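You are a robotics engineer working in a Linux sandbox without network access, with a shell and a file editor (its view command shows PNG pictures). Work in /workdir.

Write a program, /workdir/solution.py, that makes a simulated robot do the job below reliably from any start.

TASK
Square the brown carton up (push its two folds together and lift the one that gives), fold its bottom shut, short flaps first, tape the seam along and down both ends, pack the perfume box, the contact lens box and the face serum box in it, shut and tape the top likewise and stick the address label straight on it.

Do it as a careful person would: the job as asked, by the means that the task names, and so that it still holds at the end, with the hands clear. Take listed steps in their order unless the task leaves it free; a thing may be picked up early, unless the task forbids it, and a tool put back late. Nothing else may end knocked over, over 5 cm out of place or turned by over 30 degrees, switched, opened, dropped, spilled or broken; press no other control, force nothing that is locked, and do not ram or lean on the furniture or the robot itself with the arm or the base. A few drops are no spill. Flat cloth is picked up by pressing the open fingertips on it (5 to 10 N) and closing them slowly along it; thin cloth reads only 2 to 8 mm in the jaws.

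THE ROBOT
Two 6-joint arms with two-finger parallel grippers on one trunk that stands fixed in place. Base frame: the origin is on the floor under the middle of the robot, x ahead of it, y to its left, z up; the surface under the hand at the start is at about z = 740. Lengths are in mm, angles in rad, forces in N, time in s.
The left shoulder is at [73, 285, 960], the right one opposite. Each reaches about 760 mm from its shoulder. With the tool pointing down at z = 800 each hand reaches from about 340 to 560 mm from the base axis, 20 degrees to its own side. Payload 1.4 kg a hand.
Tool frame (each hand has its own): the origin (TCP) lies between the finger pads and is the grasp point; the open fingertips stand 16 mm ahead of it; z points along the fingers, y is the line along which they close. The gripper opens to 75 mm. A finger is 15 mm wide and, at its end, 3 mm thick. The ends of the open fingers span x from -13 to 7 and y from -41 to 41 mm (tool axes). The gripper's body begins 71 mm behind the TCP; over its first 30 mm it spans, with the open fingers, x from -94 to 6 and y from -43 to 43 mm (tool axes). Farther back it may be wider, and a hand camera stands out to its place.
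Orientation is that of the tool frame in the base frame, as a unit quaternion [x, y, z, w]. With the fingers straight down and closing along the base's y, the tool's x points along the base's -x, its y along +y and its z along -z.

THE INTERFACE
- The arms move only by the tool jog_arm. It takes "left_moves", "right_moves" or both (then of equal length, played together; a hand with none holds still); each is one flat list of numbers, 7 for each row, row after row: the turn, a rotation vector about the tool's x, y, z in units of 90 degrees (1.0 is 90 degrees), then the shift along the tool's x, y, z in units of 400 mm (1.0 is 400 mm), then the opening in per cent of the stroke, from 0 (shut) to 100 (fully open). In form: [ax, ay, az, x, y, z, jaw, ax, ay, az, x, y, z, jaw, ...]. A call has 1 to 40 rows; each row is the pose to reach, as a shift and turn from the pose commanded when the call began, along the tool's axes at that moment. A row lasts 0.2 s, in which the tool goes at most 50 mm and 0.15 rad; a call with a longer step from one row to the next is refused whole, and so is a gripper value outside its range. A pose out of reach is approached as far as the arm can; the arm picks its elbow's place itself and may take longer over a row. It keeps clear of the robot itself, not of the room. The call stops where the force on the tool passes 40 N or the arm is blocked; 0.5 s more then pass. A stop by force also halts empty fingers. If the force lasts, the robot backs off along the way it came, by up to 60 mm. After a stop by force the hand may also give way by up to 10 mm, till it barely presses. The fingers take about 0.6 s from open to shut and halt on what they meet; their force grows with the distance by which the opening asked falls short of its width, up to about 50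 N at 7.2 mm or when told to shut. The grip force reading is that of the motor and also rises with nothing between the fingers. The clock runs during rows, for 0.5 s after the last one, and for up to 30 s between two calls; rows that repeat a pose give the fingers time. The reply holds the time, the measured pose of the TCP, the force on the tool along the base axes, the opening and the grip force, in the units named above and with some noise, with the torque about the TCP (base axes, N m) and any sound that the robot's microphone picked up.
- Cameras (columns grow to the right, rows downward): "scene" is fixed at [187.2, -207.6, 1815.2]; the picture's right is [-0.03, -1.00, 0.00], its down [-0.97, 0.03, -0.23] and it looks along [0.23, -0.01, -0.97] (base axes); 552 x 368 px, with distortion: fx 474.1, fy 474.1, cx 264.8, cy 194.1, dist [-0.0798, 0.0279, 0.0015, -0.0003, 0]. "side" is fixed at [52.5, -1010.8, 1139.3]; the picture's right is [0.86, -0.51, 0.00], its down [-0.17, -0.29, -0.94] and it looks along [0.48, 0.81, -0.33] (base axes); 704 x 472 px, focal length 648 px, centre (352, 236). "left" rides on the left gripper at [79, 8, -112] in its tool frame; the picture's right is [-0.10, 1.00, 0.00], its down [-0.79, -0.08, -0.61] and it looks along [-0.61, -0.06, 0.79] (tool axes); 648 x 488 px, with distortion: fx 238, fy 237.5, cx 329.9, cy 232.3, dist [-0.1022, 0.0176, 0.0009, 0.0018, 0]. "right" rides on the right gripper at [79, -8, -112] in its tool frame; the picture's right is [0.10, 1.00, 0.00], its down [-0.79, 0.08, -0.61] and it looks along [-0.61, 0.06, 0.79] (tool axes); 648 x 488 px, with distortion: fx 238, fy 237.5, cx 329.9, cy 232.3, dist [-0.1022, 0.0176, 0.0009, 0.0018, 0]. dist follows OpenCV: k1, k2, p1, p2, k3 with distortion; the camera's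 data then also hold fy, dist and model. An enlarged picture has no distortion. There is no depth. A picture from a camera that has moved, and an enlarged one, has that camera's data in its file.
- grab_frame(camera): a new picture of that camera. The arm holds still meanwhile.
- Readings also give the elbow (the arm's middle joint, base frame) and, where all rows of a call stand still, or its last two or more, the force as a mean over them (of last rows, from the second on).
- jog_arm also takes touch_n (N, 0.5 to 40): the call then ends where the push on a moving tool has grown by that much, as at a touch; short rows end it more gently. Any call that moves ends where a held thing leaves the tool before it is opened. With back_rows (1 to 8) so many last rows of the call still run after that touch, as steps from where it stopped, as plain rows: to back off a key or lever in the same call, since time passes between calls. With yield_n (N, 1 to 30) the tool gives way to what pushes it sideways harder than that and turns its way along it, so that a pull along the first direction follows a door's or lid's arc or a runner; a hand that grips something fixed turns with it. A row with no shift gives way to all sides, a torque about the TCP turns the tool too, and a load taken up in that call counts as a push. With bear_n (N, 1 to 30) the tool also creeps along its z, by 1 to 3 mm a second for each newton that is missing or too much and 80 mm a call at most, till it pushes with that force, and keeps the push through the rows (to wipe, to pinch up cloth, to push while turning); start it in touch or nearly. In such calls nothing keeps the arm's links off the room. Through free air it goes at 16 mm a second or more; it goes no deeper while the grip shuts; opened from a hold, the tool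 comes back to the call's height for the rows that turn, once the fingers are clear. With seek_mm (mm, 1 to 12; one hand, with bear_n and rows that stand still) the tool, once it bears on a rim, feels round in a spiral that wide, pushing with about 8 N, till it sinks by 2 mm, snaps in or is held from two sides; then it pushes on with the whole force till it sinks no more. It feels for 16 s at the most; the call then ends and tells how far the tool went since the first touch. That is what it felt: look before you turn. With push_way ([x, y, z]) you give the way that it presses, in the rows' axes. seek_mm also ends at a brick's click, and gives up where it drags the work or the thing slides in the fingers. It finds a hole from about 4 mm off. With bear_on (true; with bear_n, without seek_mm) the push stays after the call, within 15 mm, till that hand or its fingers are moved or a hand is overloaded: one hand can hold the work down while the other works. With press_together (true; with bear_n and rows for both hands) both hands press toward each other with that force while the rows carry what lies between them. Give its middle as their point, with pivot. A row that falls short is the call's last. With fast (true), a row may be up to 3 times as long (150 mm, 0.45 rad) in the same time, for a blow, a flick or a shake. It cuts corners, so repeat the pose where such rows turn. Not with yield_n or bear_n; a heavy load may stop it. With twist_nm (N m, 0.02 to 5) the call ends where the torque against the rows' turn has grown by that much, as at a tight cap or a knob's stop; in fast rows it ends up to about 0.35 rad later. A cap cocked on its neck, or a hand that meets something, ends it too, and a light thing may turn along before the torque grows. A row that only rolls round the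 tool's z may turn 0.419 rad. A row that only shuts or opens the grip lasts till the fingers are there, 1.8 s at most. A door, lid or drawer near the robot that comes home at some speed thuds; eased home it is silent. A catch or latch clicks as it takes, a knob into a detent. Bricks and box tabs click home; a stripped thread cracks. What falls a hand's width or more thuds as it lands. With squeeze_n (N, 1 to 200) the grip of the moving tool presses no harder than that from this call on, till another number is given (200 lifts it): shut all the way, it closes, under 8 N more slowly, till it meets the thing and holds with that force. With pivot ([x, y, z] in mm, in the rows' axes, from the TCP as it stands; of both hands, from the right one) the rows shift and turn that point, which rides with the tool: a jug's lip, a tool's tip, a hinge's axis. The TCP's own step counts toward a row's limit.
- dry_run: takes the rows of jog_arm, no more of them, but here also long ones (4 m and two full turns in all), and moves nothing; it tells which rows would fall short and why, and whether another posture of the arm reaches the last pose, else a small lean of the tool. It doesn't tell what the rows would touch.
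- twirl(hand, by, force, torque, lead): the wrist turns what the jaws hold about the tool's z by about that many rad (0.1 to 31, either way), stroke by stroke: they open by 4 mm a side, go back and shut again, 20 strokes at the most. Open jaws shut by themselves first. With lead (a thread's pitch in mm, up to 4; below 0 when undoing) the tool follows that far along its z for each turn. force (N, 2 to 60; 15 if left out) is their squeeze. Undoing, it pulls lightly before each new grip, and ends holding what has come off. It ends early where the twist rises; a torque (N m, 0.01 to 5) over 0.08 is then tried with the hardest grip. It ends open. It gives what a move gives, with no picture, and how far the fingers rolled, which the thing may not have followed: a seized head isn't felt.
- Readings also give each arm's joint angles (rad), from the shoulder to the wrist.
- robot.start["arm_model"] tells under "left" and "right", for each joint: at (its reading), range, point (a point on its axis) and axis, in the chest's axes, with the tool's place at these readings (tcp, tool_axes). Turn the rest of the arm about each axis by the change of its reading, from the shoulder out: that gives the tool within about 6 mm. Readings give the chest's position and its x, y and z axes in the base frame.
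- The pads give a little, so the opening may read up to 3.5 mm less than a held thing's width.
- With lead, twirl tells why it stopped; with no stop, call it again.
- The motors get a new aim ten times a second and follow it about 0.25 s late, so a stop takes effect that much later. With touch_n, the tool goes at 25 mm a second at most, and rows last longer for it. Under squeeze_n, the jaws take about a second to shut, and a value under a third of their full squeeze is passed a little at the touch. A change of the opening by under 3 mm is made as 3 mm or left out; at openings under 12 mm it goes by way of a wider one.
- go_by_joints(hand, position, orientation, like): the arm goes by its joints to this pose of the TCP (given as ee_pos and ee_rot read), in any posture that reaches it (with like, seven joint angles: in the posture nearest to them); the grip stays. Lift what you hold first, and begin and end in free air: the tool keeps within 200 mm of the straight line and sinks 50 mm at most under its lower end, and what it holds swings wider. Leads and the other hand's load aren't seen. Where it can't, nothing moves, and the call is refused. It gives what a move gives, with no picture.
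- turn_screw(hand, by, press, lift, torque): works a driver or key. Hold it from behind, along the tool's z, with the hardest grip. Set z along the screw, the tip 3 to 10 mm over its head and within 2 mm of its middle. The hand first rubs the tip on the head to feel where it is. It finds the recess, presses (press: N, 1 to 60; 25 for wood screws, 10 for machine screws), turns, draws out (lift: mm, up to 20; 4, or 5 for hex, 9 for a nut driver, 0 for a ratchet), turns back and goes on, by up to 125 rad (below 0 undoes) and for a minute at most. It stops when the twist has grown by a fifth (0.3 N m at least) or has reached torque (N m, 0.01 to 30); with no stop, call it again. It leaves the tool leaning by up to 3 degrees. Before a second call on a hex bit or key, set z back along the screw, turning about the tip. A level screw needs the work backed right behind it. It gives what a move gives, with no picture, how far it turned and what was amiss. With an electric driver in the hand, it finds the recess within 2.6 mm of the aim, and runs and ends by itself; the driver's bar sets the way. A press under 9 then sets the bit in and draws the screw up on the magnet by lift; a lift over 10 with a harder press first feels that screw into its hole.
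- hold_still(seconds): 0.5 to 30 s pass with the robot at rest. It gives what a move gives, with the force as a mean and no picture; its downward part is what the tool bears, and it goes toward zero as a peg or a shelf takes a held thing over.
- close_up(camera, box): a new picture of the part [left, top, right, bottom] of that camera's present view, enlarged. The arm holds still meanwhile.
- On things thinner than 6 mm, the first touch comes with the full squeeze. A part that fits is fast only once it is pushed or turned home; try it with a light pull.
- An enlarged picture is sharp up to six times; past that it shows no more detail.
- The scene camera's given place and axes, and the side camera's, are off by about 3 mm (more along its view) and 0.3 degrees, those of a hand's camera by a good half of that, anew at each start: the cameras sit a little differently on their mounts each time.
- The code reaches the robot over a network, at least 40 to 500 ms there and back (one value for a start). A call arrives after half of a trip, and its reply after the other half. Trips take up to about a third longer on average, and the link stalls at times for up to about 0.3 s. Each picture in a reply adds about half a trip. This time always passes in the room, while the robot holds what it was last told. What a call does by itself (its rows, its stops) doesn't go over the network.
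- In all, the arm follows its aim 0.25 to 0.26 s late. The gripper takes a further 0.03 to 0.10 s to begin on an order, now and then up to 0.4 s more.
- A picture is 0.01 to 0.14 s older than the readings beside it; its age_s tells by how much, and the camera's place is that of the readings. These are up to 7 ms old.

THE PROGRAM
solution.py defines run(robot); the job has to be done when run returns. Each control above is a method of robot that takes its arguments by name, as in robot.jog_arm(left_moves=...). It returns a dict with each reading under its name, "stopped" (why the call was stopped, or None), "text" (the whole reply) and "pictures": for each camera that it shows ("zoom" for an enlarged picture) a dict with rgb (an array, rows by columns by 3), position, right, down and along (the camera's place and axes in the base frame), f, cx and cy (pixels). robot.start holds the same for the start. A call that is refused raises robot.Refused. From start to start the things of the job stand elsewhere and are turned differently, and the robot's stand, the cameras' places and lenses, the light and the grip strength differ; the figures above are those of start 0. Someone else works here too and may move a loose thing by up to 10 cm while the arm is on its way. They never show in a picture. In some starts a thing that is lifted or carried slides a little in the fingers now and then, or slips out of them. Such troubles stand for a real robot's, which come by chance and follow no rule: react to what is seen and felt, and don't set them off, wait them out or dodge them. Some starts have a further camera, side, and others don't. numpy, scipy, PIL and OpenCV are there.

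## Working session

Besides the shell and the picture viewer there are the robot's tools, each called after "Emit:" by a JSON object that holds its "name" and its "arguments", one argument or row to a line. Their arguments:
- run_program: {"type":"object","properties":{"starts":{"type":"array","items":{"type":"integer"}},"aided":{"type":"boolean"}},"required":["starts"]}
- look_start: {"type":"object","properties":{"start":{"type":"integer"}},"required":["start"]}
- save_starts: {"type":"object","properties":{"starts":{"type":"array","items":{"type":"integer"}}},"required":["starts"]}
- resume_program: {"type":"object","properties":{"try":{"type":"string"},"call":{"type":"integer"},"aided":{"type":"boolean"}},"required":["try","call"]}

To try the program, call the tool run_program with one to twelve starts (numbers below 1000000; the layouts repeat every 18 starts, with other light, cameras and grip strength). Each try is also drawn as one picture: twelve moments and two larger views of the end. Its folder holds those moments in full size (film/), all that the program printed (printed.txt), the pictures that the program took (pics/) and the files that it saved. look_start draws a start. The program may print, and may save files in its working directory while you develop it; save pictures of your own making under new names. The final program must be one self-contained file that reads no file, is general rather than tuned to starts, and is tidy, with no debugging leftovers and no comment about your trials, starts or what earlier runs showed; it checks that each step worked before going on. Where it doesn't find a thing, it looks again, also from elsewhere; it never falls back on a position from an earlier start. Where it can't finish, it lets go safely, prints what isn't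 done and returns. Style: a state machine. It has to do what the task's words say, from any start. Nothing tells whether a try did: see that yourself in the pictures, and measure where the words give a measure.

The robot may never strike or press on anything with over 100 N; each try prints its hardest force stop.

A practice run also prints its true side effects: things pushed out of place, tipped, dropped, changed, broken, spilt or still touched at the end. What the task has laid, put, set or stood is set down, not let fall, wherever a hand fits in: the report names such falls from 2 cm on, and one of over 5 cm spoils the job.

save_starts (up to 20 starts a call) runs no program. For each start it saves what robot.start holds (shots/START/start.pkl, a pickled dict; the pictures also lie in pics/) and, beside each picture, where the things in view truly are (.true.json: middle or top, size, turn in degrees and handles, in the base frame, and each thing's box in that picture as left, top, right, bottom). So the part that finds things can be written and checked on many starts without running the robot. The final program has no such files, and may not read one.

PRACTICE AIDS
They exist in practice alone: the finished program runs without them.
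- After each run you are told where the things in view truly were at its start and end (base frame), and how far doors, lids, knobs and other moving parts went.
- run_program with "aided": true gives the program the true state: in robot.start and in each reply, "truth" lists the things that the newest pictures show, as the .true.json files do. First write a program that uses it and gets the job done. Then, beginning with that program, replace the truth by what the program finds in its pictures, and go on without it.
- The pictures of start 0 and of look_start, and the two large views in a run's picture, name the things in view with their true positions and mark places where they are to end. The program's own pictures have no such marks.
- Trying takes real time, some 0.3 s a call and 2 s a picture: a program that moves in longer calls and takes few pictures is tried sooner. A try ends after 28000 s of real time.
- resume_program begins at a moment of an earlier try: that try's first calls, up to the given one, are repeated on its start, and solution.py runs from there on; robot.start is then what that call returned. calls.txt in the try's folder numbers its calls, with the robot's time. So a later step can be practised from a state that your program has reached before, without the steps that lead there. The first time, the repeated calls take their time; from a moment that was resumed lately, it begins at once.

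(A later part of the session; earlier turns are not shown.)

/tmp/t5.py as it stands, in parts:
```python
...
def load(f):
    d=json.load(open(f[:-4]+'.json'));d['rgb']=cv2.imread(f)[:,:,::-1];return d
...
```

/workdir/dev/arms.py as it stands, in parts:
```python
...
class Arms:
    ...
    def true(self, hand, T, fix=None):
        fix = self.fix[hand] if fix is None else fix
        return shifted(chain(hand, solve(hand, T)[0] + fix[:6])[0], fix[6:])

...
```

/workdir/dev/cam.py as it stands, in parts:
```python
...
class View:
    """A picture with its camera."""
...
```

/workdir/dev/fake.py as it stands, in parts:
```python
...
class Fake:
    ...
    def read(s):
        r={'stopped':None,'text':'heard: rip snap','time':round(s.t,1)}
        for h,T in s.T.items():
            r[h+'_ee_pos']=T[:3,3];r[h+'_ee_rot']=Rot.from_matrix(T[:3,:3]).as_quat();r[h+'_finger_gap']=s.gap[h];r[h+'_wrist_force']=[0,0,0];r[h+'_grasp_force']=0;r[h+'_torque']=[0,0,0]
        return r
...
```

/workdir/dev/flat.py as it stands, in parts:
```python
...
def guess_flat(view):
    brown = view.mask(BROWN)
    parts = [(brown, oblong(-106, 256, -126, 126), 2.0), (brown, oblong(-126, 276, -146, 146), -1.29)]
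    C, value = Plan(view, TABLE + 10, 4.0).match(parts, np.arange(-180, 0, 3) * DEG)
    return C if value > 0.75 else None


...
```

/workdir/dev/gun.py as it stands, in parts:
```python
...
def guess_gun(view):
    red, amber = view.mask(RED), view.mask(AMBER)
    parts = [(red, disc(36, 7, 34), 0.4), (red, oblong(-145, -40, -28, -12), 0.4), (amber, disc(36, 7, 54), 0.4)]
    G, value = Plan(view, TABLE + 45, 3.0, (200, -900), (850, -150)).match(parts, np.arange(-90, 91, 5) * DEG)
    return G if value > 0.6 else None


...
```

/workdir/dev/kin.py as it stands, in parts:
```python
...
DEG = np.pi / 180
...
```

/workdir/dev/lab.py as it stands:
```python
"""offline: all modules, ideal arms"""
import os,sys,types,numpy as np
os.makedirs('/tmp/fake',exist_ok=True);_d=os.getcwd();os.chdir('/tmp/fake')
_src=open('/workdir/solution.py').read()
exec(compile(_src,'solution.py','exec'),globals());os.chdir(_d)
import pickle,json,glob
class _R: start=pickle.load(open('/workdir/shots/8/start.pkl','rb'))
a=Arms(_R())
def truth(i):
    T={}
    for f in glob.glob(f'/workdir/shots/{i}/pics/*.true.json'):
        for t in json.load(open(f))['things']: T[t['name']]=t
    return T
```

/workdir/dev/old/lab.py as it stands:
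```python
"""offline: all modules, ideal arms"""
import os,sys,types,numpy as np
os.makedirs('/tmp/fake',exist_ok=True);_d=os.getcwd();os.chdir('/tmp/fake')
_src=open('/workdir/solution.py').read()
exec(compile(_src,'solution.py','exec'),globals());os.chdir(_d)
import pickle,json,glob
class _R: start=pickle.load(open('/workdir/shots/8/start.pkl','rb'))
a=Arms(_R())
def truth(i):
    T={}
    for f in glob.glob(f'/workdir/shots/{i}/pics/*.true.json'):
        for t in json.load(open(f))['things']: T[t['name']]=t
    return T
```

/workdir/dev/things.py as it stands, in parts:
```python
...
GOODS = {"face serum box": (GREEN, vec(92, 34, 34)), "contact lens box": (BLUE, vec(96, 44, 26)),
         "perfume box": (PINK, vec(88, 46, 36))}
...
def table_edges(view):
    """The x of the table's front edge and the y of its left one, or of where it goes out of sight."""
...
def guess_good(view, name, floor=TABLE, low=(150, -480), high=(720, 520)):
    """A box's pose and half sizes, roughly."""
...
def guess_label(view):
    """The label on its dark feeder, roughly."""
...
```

View /workdir/start0/pics/000_scene.png

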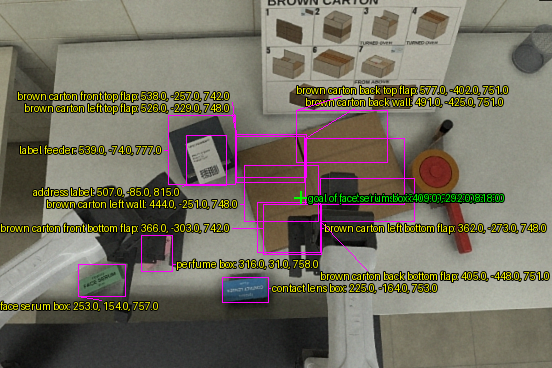

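```bash
cd /workdir; for r in 013 014 016 018; do echo "== $r"; awk '/^def run\(/{p=1} p' runs/${r}_start8/solution.py | cut -c1-330; done; echo; cat runs/014_start8/log.txt | grep -v TEXT | cut -c1-170 | tail -22
```

```text
== 013
def run(robot):
    g=Rig(robot,('012','a'))
    a=g.a;C=g.m['C'];boxes=g.boxes()+[(C@pose(np.eye(3),(75,0,6)),vec(182,128,6.5))]
    yaw=np.arctan2(C[1,1],C[0,1])/DEG
    R={LEFT:down(yaw,0,-28),RIGHT:down(yaw,0,24)}
    edge={LEFT:vec(-1.5,-3,16),RIGHT:vec(-1.5,3,16)}
    U={LEFT:-112,RIGHT:266};zero={}
    for h in HANDS:
        T=placed(R[h],apply(C,(U[h],-20,11)),edge[h]);log(h,'room',clearance(a.balls(h,shifted(T,-9*Z),0),g.boxes()))
        a.travel(h,shifted(T,50*Z),boxes,jaws={h:0});a.move(h,T);a.settle({h:T})
        for i in range(8):
            a.shift(h,-2*Z)
            if a.at(h)[2,3]-a.aim(h)[2,3]>2.5: break
        zero[h]=apply(inv(C)@a.at(h),edge[h])[2]-2.2
        g.zoom(h,apply(a.at(h),TIP),25,'t')
    log(zero)
    def servo(z,du=0,zl=3.6):
        w={}
        for h,zz,s in((LEFT,zl,-1),(RIGHT,z,1)):
            p=apply(inv(C)@a.at(h),edge[h]);w[h]=[shifted(a.aim(h),(zz+zero[h]-p[2])*Z+s*du*C[:3,0])]
        a.follow(w)
    a.shift(RIGHT,8*Z);a.shift(LEFT,3*Z)
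    for i in range(3): servo(8.8)
    g.show('ready',F=C);g.zoom('side',apply(C,(256,-20,10)),30,'r');g.ck('b')
    for push in (5,3,3):
        for i in range(push): servo(8.8,-4)
        servo(8.8);g.show('push',F=C);g.angles('pushed')
        g.zoom('side',apply(a.at(RIGHT),TIP),30,'p');g.zoom(LEFT,apply(a.at(LEFT),TIP),25,'p')
        for z in (14,20,28): servo(z)
        g.show('lift',F=C);T=g.angles('lifted');g.zoom('side',apply(C,(150,-10,10)),120,'l')
        if max(t['now'] for k,t in T.items() if k in('c left wall','c right wall'))>4: break
        for z in (20,14,8.8): servo(z)
    g.ck('c')
== 014
def run(robot):
    g=Rig(robot,('013','b'))
    a=g.a;C=g.m['C']
    yaw=np.arctan2(C[1,1],C[0,1])/DEG
    R={LEFT:down(yaw,0,-30),RIGHT:down(yaw,0,29)}
    edge={LEFT:vec(-1.5,-3,16),RIGHT:vec(-1.5,3,16)}
    zero={LEFT:-1.4,RIGHT:1.7};sg={LEFT:-1,RIGHT:1}
    def servo(z,zl,du=0):
        w={}
        for h,zz in((LEFT,zl),(RIGHT,z)):
            p=apply(inv(C)@a.at(h),edge[h]);G=placed(R[h],apply(C,(p[0]+sg[h]*du,-20,zz+zero[h])),edge[h])
            w[h]=[G@inv(a.at(h))@a.aim(h)]
        a.follow(w)
    for z,zl in((10.3,4.5),(11.8,4.5),(11,6)):
        for h,u,zz in((LEFT,-110,zl),(RIGHT,264,z)): a.move(h,placed(R[h],apply(C,(u,-20,zz+zero[h])),edge[h]),speed=40)
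        servo(z,zl);servo(z,zl)
        for push in (5,3):
            for i in range(push): servo(z,zl,-5)
            servo(z,zl);g.show('push',F=C);T=g.angles('pushed');log(z,zl,T.get('c right wall',{}).get('centre'),T.get('c left wall',{}).get('centre'))
            g.zoom('side',apply(a.at(RIGHT),TIP),25,'p')
            for dz in (6,14,22): servo(z+dz,zl)
            T=g.angles('lifted')
            if max(t['now'] for k,t in T.items() if k in('c left wall','c right wall'))>4:
                g.show('lift',F=C);g.zoom('side',apply(C,(150,-10,10)),120,'l');g.ck('c');return
            for dz in (14,6,0): servo(z+dz,zl)
        a.follow({h:[blend(a.aim(h),a.at(h),1.0)] for h in HANDS},speed=40)
== 016
def run(robot):
    g=Rig(robot,('014','c'))
    a=g.a;C=g.m['C'];h=RIGHT
    edge=vec(-1.5,3,16)
    def state(tag):
        g.r.grab_frame(camera='scene');T=g.things()
        th=[t['now'] for k,t in T.items() if k in('c left wall','c right wall')]+[180-t['now'] for k,t in T.items() if k=='c back wall']+[0]
        fz=[t['centre'][2] for k,t in T.items() if k.startswith('c front')]
        p=apply(inv(C)@a.at(h),edge);q=apply(inv(C)@a.aim(h),edge)
        log(tag,th[:1],fz[:1],'p',p,'dp',p-q,'dr',rotvec(a.at(h)[:3,:3]@a.aim(h)[:3,:3].T)@C[:3,:3]/DEG,'F',a.force(h)@C[:3,:3],round(a.solve(h,a.aim(h))[1],2));return th[0],(fz+[742])[0]
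    def step(dz,dp,pitch=0):
        p=apply(inv(C)@a.at(h),edge);q=apply(inv(C)@a.aim(h),edge)
        T=shifted(a.aim(h),dz*Z+(p[0]-dp-q[0])*C[:3,0])
        a.move(h,turned(T,C[:3,0],pitch*DEG,apply(T,edge)),speed=40)
    dp=40
    for i in range(26):
        th,fz=state('up')
        if th>88: break
        if fz>743: dp+=3;step(0,dp)
        else:
            dp-=2;step(10 if th<45 else 6,dp,1.0 if th>20 else 0)
        if i==10: g.pic('side','a')
    g.pic('side','b');g.ck('e')
    for i in range(8):
        T=shifted(a.aim(h),8*C[:3,0]);a.move(h,T,speed=40);state('back')
    a.rest(5);state('rest');g.pic('side','c');g.show('end',F=C)
== 018
def run(robot):
    g=Rig(robot,('016','e'))
    a=g.a;C=g.m['C'];h=RIGHT;u=C[:3,0]
    K=g.carton('start')
    a.shift(h,-3*Z,speed=20)
    a.move(LEFT,shifted(a.at(LEFT),-15*u+6*Z),shifted(a.at(LEFT),-70*u+30*Z),shifted(a.at(LEFT),-160*u+220*Z))
    def arc(th0,th1,T0,press):
        return [shifted(T0,(150-press)*(np.cos(t)*u+np.sin(t)*Z)-150*(np.cos(th0)*u+np.sin(th0)*Z)) for t in np.linspace(th0,th1,12)[1:]]
    T0=a.aim(h);th0=K.skew
    a.move(h,*arc(th0,150*DEG,T0,0),speed=50)
    K=g.carton('held');g.show('held',[h],C);g.pic('side','150')
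    back=arc(th0,150*DEG,T0,0)[::-1]
    for T in back[1::2]:
        a.move(h,T,speed=50);K=g.carton('back');g.show('  ',[h],C)
    a.shift(h,40*Z,speed=30);K=g.carton('free');g.ck('f')
    if abs(K.skew/DEG-90)>15: return
    K=flip(g,K,standing(370,-120,0,-1),g.boxes());g.pic('side','S');g.ck('g')

push t=94.9 l tip [-96.6 -23.3   1.5] dp [-8.6 -6.1 -0.3] dr [-1.7  1.8 -0.1] F [-6.9  2.6 13.1] gap 0.0
push t=94.9 r tip [261.7 -22.2   9.4] dp [18.6  7.4 -9.8] dr [ 2.  -5.1  1.7] F [ 3.  -1.6  0.3] gap 0.0
pushed carton None None None bb=0 bw=178 fb=0 ft=0 lb=0 lt=0 lw=2 rb=-0 rt=-0 rw=2
10.3 4.5 [376.0, -291.0, 745.0] [334.0, -85.0, 749.0]
lifted carton None None None bb=0 bw=178 fb=0 ft=0 lb=0 lt=0 lw=2 rb=-0 rt=-0 rw=2
push t=103.8 l tip [-95.1 -22.7   0.9] dp [-21.1 -14.8  -5.2] dr [-3.9  4.9 -1.5] F [-16.1  -1.4  17.8] gap 0.0
push t=103.8 r tip [261.  -19.7   9.9] dp [ 31.6   9.6 -15.9] dr [ 3.4 -8.8  3.7] F [ 7.  -3.2  1.1] gap 0.0
pushed carton None None None bb=0 bw=178 fb=0 ft=0 lb=0 lt=0 lw=2 rb=-0 rt=-0 rw=2
10.3 4.5 [378.0, -291.0, 745.0] [335.0, -85.0, 749.0]
lifted carton None None None bb=0 bw=175 fb=0 ft=0 lb=0 lt=0 lw=5 rb=-0 rt=-0 rw=5
lift t=106.7 l tip [-94.5 -22.2   1.1] dp [-20.6 -17.   -6.7] dr [-4.2  4.8 -1.5] F [-13.8   0.5  15.1] gap 0.0
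lift t=106.7 r tip [260.6 -23.4  33.6] dp [ 31.    4.3 -18. ] dr [ 2.3 -8.6  3.6] F [11.4  0.5 -2.9] gap 0.0
CK c 94
```

```bash
cd /workdir; cat > /tmp/q.py <<'E'
exec(open('/workdir/dev/lab.py').read())
for i in range(18):
    T=truth(i);c=T['brown carton']
    s=f"{i:2d} c {c['centre'][0]:.0f},{c['centre'][1]:.0f},{c['yaw']:.0f} "
    for k,n in(('face serum box','S'),('contact lens box','L'),('perfume box','P'),('label feeder','F'),('red tape gun','G')):
        t=T.get(k)
        if t: s+=f"{n} {t['centre'][0]:.0f},{t['centre'][1]:.0f},{t['yaw']:.0f} "
    print(s,[k for k in T if not k.startswith('brown') and k not in('face serum box','contact lens box','perfume box','label feeder','red tape gun','address label') and not k.startswith('goal')])
E
python3 /tmp/q.py
```

```text
 0 c 452,-280,-75 S 253,154,-68 L 225,-164,95 P 316,31,-53 F 539,-74,-71  []
 1 c 529,-151,-72 S 490,38,33 L 420,220,142 P 381,36,-178  []
 2 c 487,-170,-74 S 327,208,24 L 491,220,-151 P 297,-29,-116  []
 3 c 489,-87,-63 S 590,282,6 L 400,319,-66 P 467,170,47  []
 4 c 400,-65,-90 S 350,230,111 L 376,371,158 P 291,92,-92 F 531,150,-90  []
  File "/tmp/q.py", line 3, in <module>
    T=truth(i);c=T['brown carton']
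                 ~^^^^^^^^^^^^^^^^
KeyError: 'brown carton'
```

```bash
cd /workdir; cat > /tmp/q.py <<'E'
exec(open('/workdir/dev/lab.py').read())
D={}
for i in range(18):
    T=truth(i);S=pickle.load(open(f'/workdir/shots/{i}/start.pkl','rb'));v=View(S['pictures']['scene'])
    C=guess_flat(v);G=guess_gun(v);L=guess_label(v)
    yaw=lambda M:np.arctan2(M[1,0],M[0,0])/DEG
    f=lambda M:'-' if M is None else f"{M[0,3]:.0f},{M[1,3]:.0f},{yaw(M):.0f}"
    s=f"{i:2d} c {f(C)} G {f(G)} Lb {f(L)} e {table_edges(v).round()} "
    for k,n in(('address label','A'),('face serum box','S'),('contact lens box','L'),('perfume box','P')):
        t=T.get(k)
        if t: s+=f"{n} {t['centre'][0]:.0f},{t['centre'][1]:.0f},{t['yaw']:.0f} "
        elif k in GOODS: b=guess_good(v,k);s+=f"{n}? {f(b and b[0])} "
    print(s)
E
python3 /tmp/q.py;  cat runs/016_start8/log.txt | grep -v TEXT | cut -c1-130 | awk 'NR%2==1' | head -14;  cat runs/018_start8/log.txt | grep -v TEXT | cut -c1-130 | head -18 | grep -v "^back.*xx"
```

```text
 0 c - G 431,-615,5 Lb 498,-86,16 e [156. 334.] A 507,-85,-71 S 253,154,-68 L 225,-164,95 P 316,31,-53 
 1 c 528,-146,-72 G 542,-534,5 Lb 618,76,20 e [312. 431.] A 618,68,-68 S 490,38,33 L 420,220,142 P 381,36,-178 
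 2 c 492,-162,-75 G 464,-534,-10 Lb 552,73,-24 e [140. 428.] A 548,67,-116 S 327,208,24 L 491,220,-151 P 297,-29,-116 
 3 c 488,-94,-63 G 590,-570,5 Lb 603,115,24 e [308. 460.] A 602,121,-67 S 590,282,6 L 400,319,-66 P 467,170,47 
 4 c 404,-58,-90 G 431,-468,5 Lb 504,151,0 e [160. 520.] A 498,150,-90 S 350,230,111 L 376,371,158 P 291,92,-92 
 5 c 484,-194,-111 G 527,-564,30 Lb 510,10,0 e [196. 364.] A 508,10,-90 S 328,189,-17 L 523,156,92 P 390,8,-28 
 6 c - G 434,-573,15 Lb 483,148,-44 e [224. 460.] A 528,90,-81 S 423,293,-72 L 422,24,85 P 325,132,-164 
 7 c 408,-62,-90 G 431,-474,5 Lb 510,151,0 e [156. 551.] A 498,150,-90 S 404,296,-89 L 488,273,177 P 387,112,179 
 8 c - G 461,-492,20 Lb 534,100,-28 e [216. 560.] A 535,101,-118 S 526,264,-100 L 272,184,95 P 357,194,119 
 9 c - G - Lb 510,-20,8 e [216. 364.] A 508,-18,-83 S 498,141,-77 L 308,148,18 P 392,32,-9 
10 c 388,-66,-123 G 371,-417,0 Lb 483,178,-4 e [228. 516.] A 482,176,-94 S 448,312,167 L 336,159,-84 P 240,118,168 
11 c 444,-178,-87 G 422,-522,10 Lb 501,97,0 e [144. 506.] A 498,100,-90 S 294,295,16 L 464,203,-175 P 399,2,-91 
12 c - G 527,-576,5 Lb 603,46,0 e [292. 408.] A 598,50,-90 S 523,157,-99 L 351,127,-99 P 496,4,176 
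13 c - G - Lb 495,-185,68 e [228. 504.] A 500,161,-72 S 423,329,-43 L 262,260,-52 P 283,91,157 
14 c - G - Lb 504,106,20 e [213. 464.] A 506,112,-71 S 264,29,-47 L 380,244,-25 P 389,73,-172 
15 c 388,-134,-81 G 410,-528,5 Lb 525,67,24 e [144. 560.] A 519,78,-68 S 272,127,-149 L 436,280,-6 P 371,71,-76 
16 c 396,-110,-81 G 464,-441,30 Lb 546,136,20 e [148. 560.] A 542,134,-70 S 486,309,-114 L 348,194,-10 P 370,84,8 
17 c - G 476,-690,5 Lb 531,-20,-16 e [220. 312.] A 533,-17,-108 S 427,-47,95 L 344,150,179 P 331,-109,164 
up [4.8] [747.0] p [258.  -21.8  35.1] dp [ 32.7   4.1 -19.6] dr [ 2.3 -8.6  3.6] F [10.4  0.7 -2.2] 0.4
up [14.5] [742.0] p [253.5 -19.   42.8] dp [ 38.8   7.  -21.9] dr [  3.5 -10.2   4.6] F [13.4  0.1 -2. ] 0.4
up [22.8] [742.0] p [246.2 -23.1  65.8] dp [ 32.5   2.8 -18.9] dr [ 2.6 -8.9  3.9] F [13.1  0.5  0.2] 0.34
up [33.7] [742.0] p [233.5 -24.6  90. ] dp [ 26.2   1.4 -14.7] dr [ 1.6 -7.3  3. ] F [10.8  0.7  1.5] 0.33
up [45.8] [742.0] p [214.4 -25.3 114.6] dp [ 18.9   0.7 -10.1] dr [ 1.  -4.9  1.9] F [11.   2.9  4. ] 0.32
up [57.3] [742.0] p [191.7 -26.9 133.2] dp [13.6 -1.  -3.5] dr [ 0.5 -3.7  1.2] F [11.7  0.9  9.9] 0.36
up [73.1] [743.0] p [157.8 -25.5 151.2] dp [2.7 0.5 2.5] dr [-0.1 -0.  -0.1] F [5.9 2.6 4.7] 0.41
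up [85.0] [744.0] p [126.5 -25.8 160. ] dp [ 3.4  0.2 -0.7] dr [ 0.2 -0.5  0.4] F [ 3.8  3.1 -0.2] 0.48
CK e 128
back [86.5] [744.0] p [123.7 -25.9 159.9] dp [ 1.2  0.  -0.8] dr [-0.1 -0.4 -0. ] F [-1.5 -3.8 -0.4] 0.48
back [80.1] [745.0] p [139.7 -25.2 159.8] dp [ 1.2  0.7 -0.9] dr [ 0.2 -0.4 -0.1] F [-2.  -4.6  0.4] 0.44
back [73.1] [747.0] p [154.8 -24.5 159.9] dp [ 0.3  1.4 -0.8] dr [ 0.3 -0.2 -0.2] F [-2.5 -4.2 -0.8] 0.39
back [37.4] [745.0] p [169.8 -25.1 161. ] dp [-0.7  0.9  0.3] dr [ 0.1  0.2 -0.3] F [-3.7 -4.6 -0.2] 0.35
end t=142.8 l tip [-74.7  -7.2   8.3] dp [-1.7 -3.  -0.3] dr [-0.5  0.5 -0.7] F [-3.6 -1.6  3.2] gap 0.0
start t=0 at [ 337.3 -116.5  820. ] x [ 17 -99  -1] y [99 17  0] skew 92 B [0 0 0 0] L [0 0 0 0] e1 
held t=137.3 at [320.5 -22.8 796.5] x [ 12 -99   0] y [99 12  0] skew 135 B [0 0 0 0] L [0 0 0 0] e1 lt
held t=137.3 r tip [-37.2 -30.5 111. ] dp [-19.5  -2.8  28.4] dr [-2.2  9.9 -0.3] F [ 9.9 -0.5 25.1] gap 0.0
back t=138.9 at [320.4 -27.8 796.5] x [ 12 -99   0] y [99 12  0] skew 135 B [0 0 0 0] L [0 0 0 0] e0 lt
   t=138.9 r tip [-29.4 -29.  113.4] dp [-19.4  -1.3  19.5] dr [-1.4  8.3  0.1] F [-3.3  2.1  6.5] gap 0.0
back t=140.7 at [323.  -59.9 797.5] x [ 19 -98   0] y [98 19  0] skew 134 B [0 0 0 0] L [0 0 0 0] e1 lt
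   t=140.7 r tip [  4.5 -28.7 116.9] dp [-4.7 -1.3  3.3] dr [-0.7  2.  -0.2] F [-1.2 -0.1 -2.1] gap 0.0
back t=142.4 at [325.5 -71.2 805.3] x [ 20 -98   0] y [98 20  0] skew 124 B [0 0 0 0] L [0 0 0 0] e1 
   t=142.4 r tip [ 26.8 -28.5 132.5] dp [-4.  -1.1  1.7] dr [-0.5  1.3 -0.5] F [-1.9  0.1 -0.5] gap 0.0
back t=144.2 at [328.  -83.8 812.5] x [ 19 -98   0] y [98 19  0] skew 113 B [0 0 0 0] L [0 0 0 0] e1 
   t=144.2 r tip [ 52.7 -26.9 146.2] dp [-2.4  0.4  2.3] dr [-0.2  1.1 -0.5] F [-1.5 -3.2  0.1] gap 0.0
back t=146.0 at [330.5 -96.5 816.7] x [ 19 -98   0] y [98 19  0] skew 103 B [0 0 0 0] L [0 0 0 0] e1 
   t=146.0 r tip [ 78.2 -27.1 153.9] dp [-3.1  0.1  1.7] dr [ 0.1  0.8 -0.5] F [-2.4 -3.6  0.1] gap 0.0
free t=148.5 at [ 334.3 -115.2  818.6] x [ 20 -98   0] y [98 20  0] skew 88 B [0 0 0 0] L [0 0 0 0] e1 
CK f 155
flip left (30, 300, 1) 11.2
flip right (40, 270, -1) 22
squeezed t=164.4 l tip [317.   -3.6 806.2] dp [-0.2  7.1 -6.3] dr [1.8 0.8 0.9] F [-1.7  6.7  2.8] gap 59.4
```

```bash
cd /workdir; python3 - <<'E'
import json,glob
for f in sorted(glob.glob('/workdir/start0/pics/*.json'))+sorted(glob.glob('/workdir/shots/8/pics/*scene.true.json')):
    d=json.load(open(f))
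    if 'things' in d or 'goals' in d: print(f,[k for k in d],[t for t in d['things'] if 'goal' in t['name'] or 'label'in t['name']], d.get('goals'))
E
sed -n 10,40p dev/cam.py; sed -n 151,167p dev/cam.py; sed -n 185,211p dev/cam.py; grep -h "TEXT" runs/068_start8/log.txt | cut -c1-260 | sort | uniq | head -8
```

```text
/workdir/shots/8/pics/000_scene.true.json ['time_s', 'things'] [{'name': 'address label', 'centre': [535.0, 101.0, 815.0], 'size': [60.0, 100.0, 0.0], 'yaw': -118.0, 'tilt': 0, 'foot_top_z': [814.0, 816.0], 'box': [153, 119, 187, 158]}] None
class View:
    """A picture with its camera."""

    def __init__(self, data, T=None, white=None):
        self.rgb = np.ascontiguousarray(data["rgb"])
        self.f = vec(data["f"], data.get("fy", data["f"]))
        self.c = vec(data["cx"], data["cy"]) - 0.5
        self.dist = np.zeros(5) if data.get("dist") is None else np.array(data["dist"], float)
        self.T = pose(frame(data["along"], np.array(data["right"])), data["position"]) if T is None else T
        self.size = self.rgb.shape[1::-1]
        self.white = self.table_white() if white is None else white
        self.level = cv2.GaussianBlur(self.rgb.astype(np.float32), (0, 0), 0.8) / self.white.astype(np.float32)
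        logs = np.log(self.level + 0.02)
        self.chroma = logs[..., :2] - logs[..., 1:]
        self.grey = self.level.mean(2)
        self.hidden = self.mount = None

    def table_white(self):
        """The colour of the table top: the commonest bright, nearly grey one."""
        px = self.project(grid(vec(200, -750, TABLE), 8 * X, 8 * Y, 70, 150).reshape(-1, 3))
        px = px[self.inside(px)].round().astype(int)
        rgb = cv2.blur(self.rgb, (3, 3)).astype(float) + 1
        c = rgb[px[:, 1], px[:, 0]] if len(px) > 500 else rgb[::4, ::4].reshape(-1, 3)
        c = c[c[:, 1] > 0.7 * np.percentile(c[:, 1], 90)]
        chroma = np.log(c[:, :2] / c[:, 1:])
        grey = (np.abs(chroma - (0.02, 0.1)) < (0.13, 0.19)).all(1)
        return np.median(c[grey] if grey.sum() > 30 else c, 0)

    def mask(self, colour):
        return (np.linalg.norm(self.chroma - np.float32(colour[:2]), axis=2) < colour[2]) & (self.grey > 0.12)

def find_edges(view, T, image, points, along, outward, reach, least):
    """Where the image falls off most, across each edge point and within reach (pixels) of it."""
    px = view.project(points, T)
    tangent = view.project(points + along, T) - px
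    tangent /= np.linalg.norm(tangent, axis=1)[:, None] + 1e-9
    normal = tangent[:, ::-1] * (1, -1)
    normal *= np.sign(((view.project(points + outward, T) - px) * normal).sum(1))[:, None]
    steps = np.arange(-reach - 1.5, reach + 1.51, 0.25)
    across = px[:, None] + steps[None, :, None] * normal[:, None]
    line = view.at(image, across)
    fall = line[:, :-12] - line[:, 12:]
    fall[~(view.inside(across[:, :-12], 1) & view.inside(across[:, 12:], 1))] = 0
    best = (fall * (1 - 0.3 * np.abs(steps[6:-6]) / reach)).argmax(1)
    found = px + normal * steps[best + 6][:, None]
    return found, normal, fall[np.arange(len(best)), best] > least


def fit_edges(view, edges, image, place, size, reaches, least=0.2):
    """Fits a thing's edges to a picture. place(x) gives the camera's pose in the thing's frame.

    Returns x, the share of the edge points that were found where they belong, and the fit's normal matrix.
    """
    points, along, outward = edges
    x = np.zeros(len(size))
    for reach in reaches:
        found, normal, ok = find_edges(view, place(x), image, points, along, outward, reach, least)
        if view.hidden is not None:
            ok &= view.at(view.hidden.astype(np.uint8), found[None])[0] == 0
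        if ok.sum() < 12:
            return x, 0.0, None

        def misses(y):
            return ((view.project(points[ok], place(y)) - found[ok]) * normal[ok]).sum(1)

        fit = least_squares(misses, x, loss="cauchy", f_scale=max(0.5, reach / 6), x_scale=size, max_nfev=15)
        x = fit.x
    return x, (np.abs(fit.fun) < 1.2).sum() / len(points), fit.jac.T @ fit.jac


def slid(C, x):
    """C moved over the table by x, y and turned about its own origin."""
    return pose(rot(Z, x[2]) @ C[:3, :3], C[:3, 3] + vec(x[0], x[1], 0))


   TEXT[771] heard: rip
   TEXT[773] heard: rip
   TEXT[775] heard: rip
   TEXT[781] heard: rip
   TEXT[783] heard: rip
   TEXT[785] heard: rip
   TEXT[787] heard: rip
   TEXT[802] heard: snap
```

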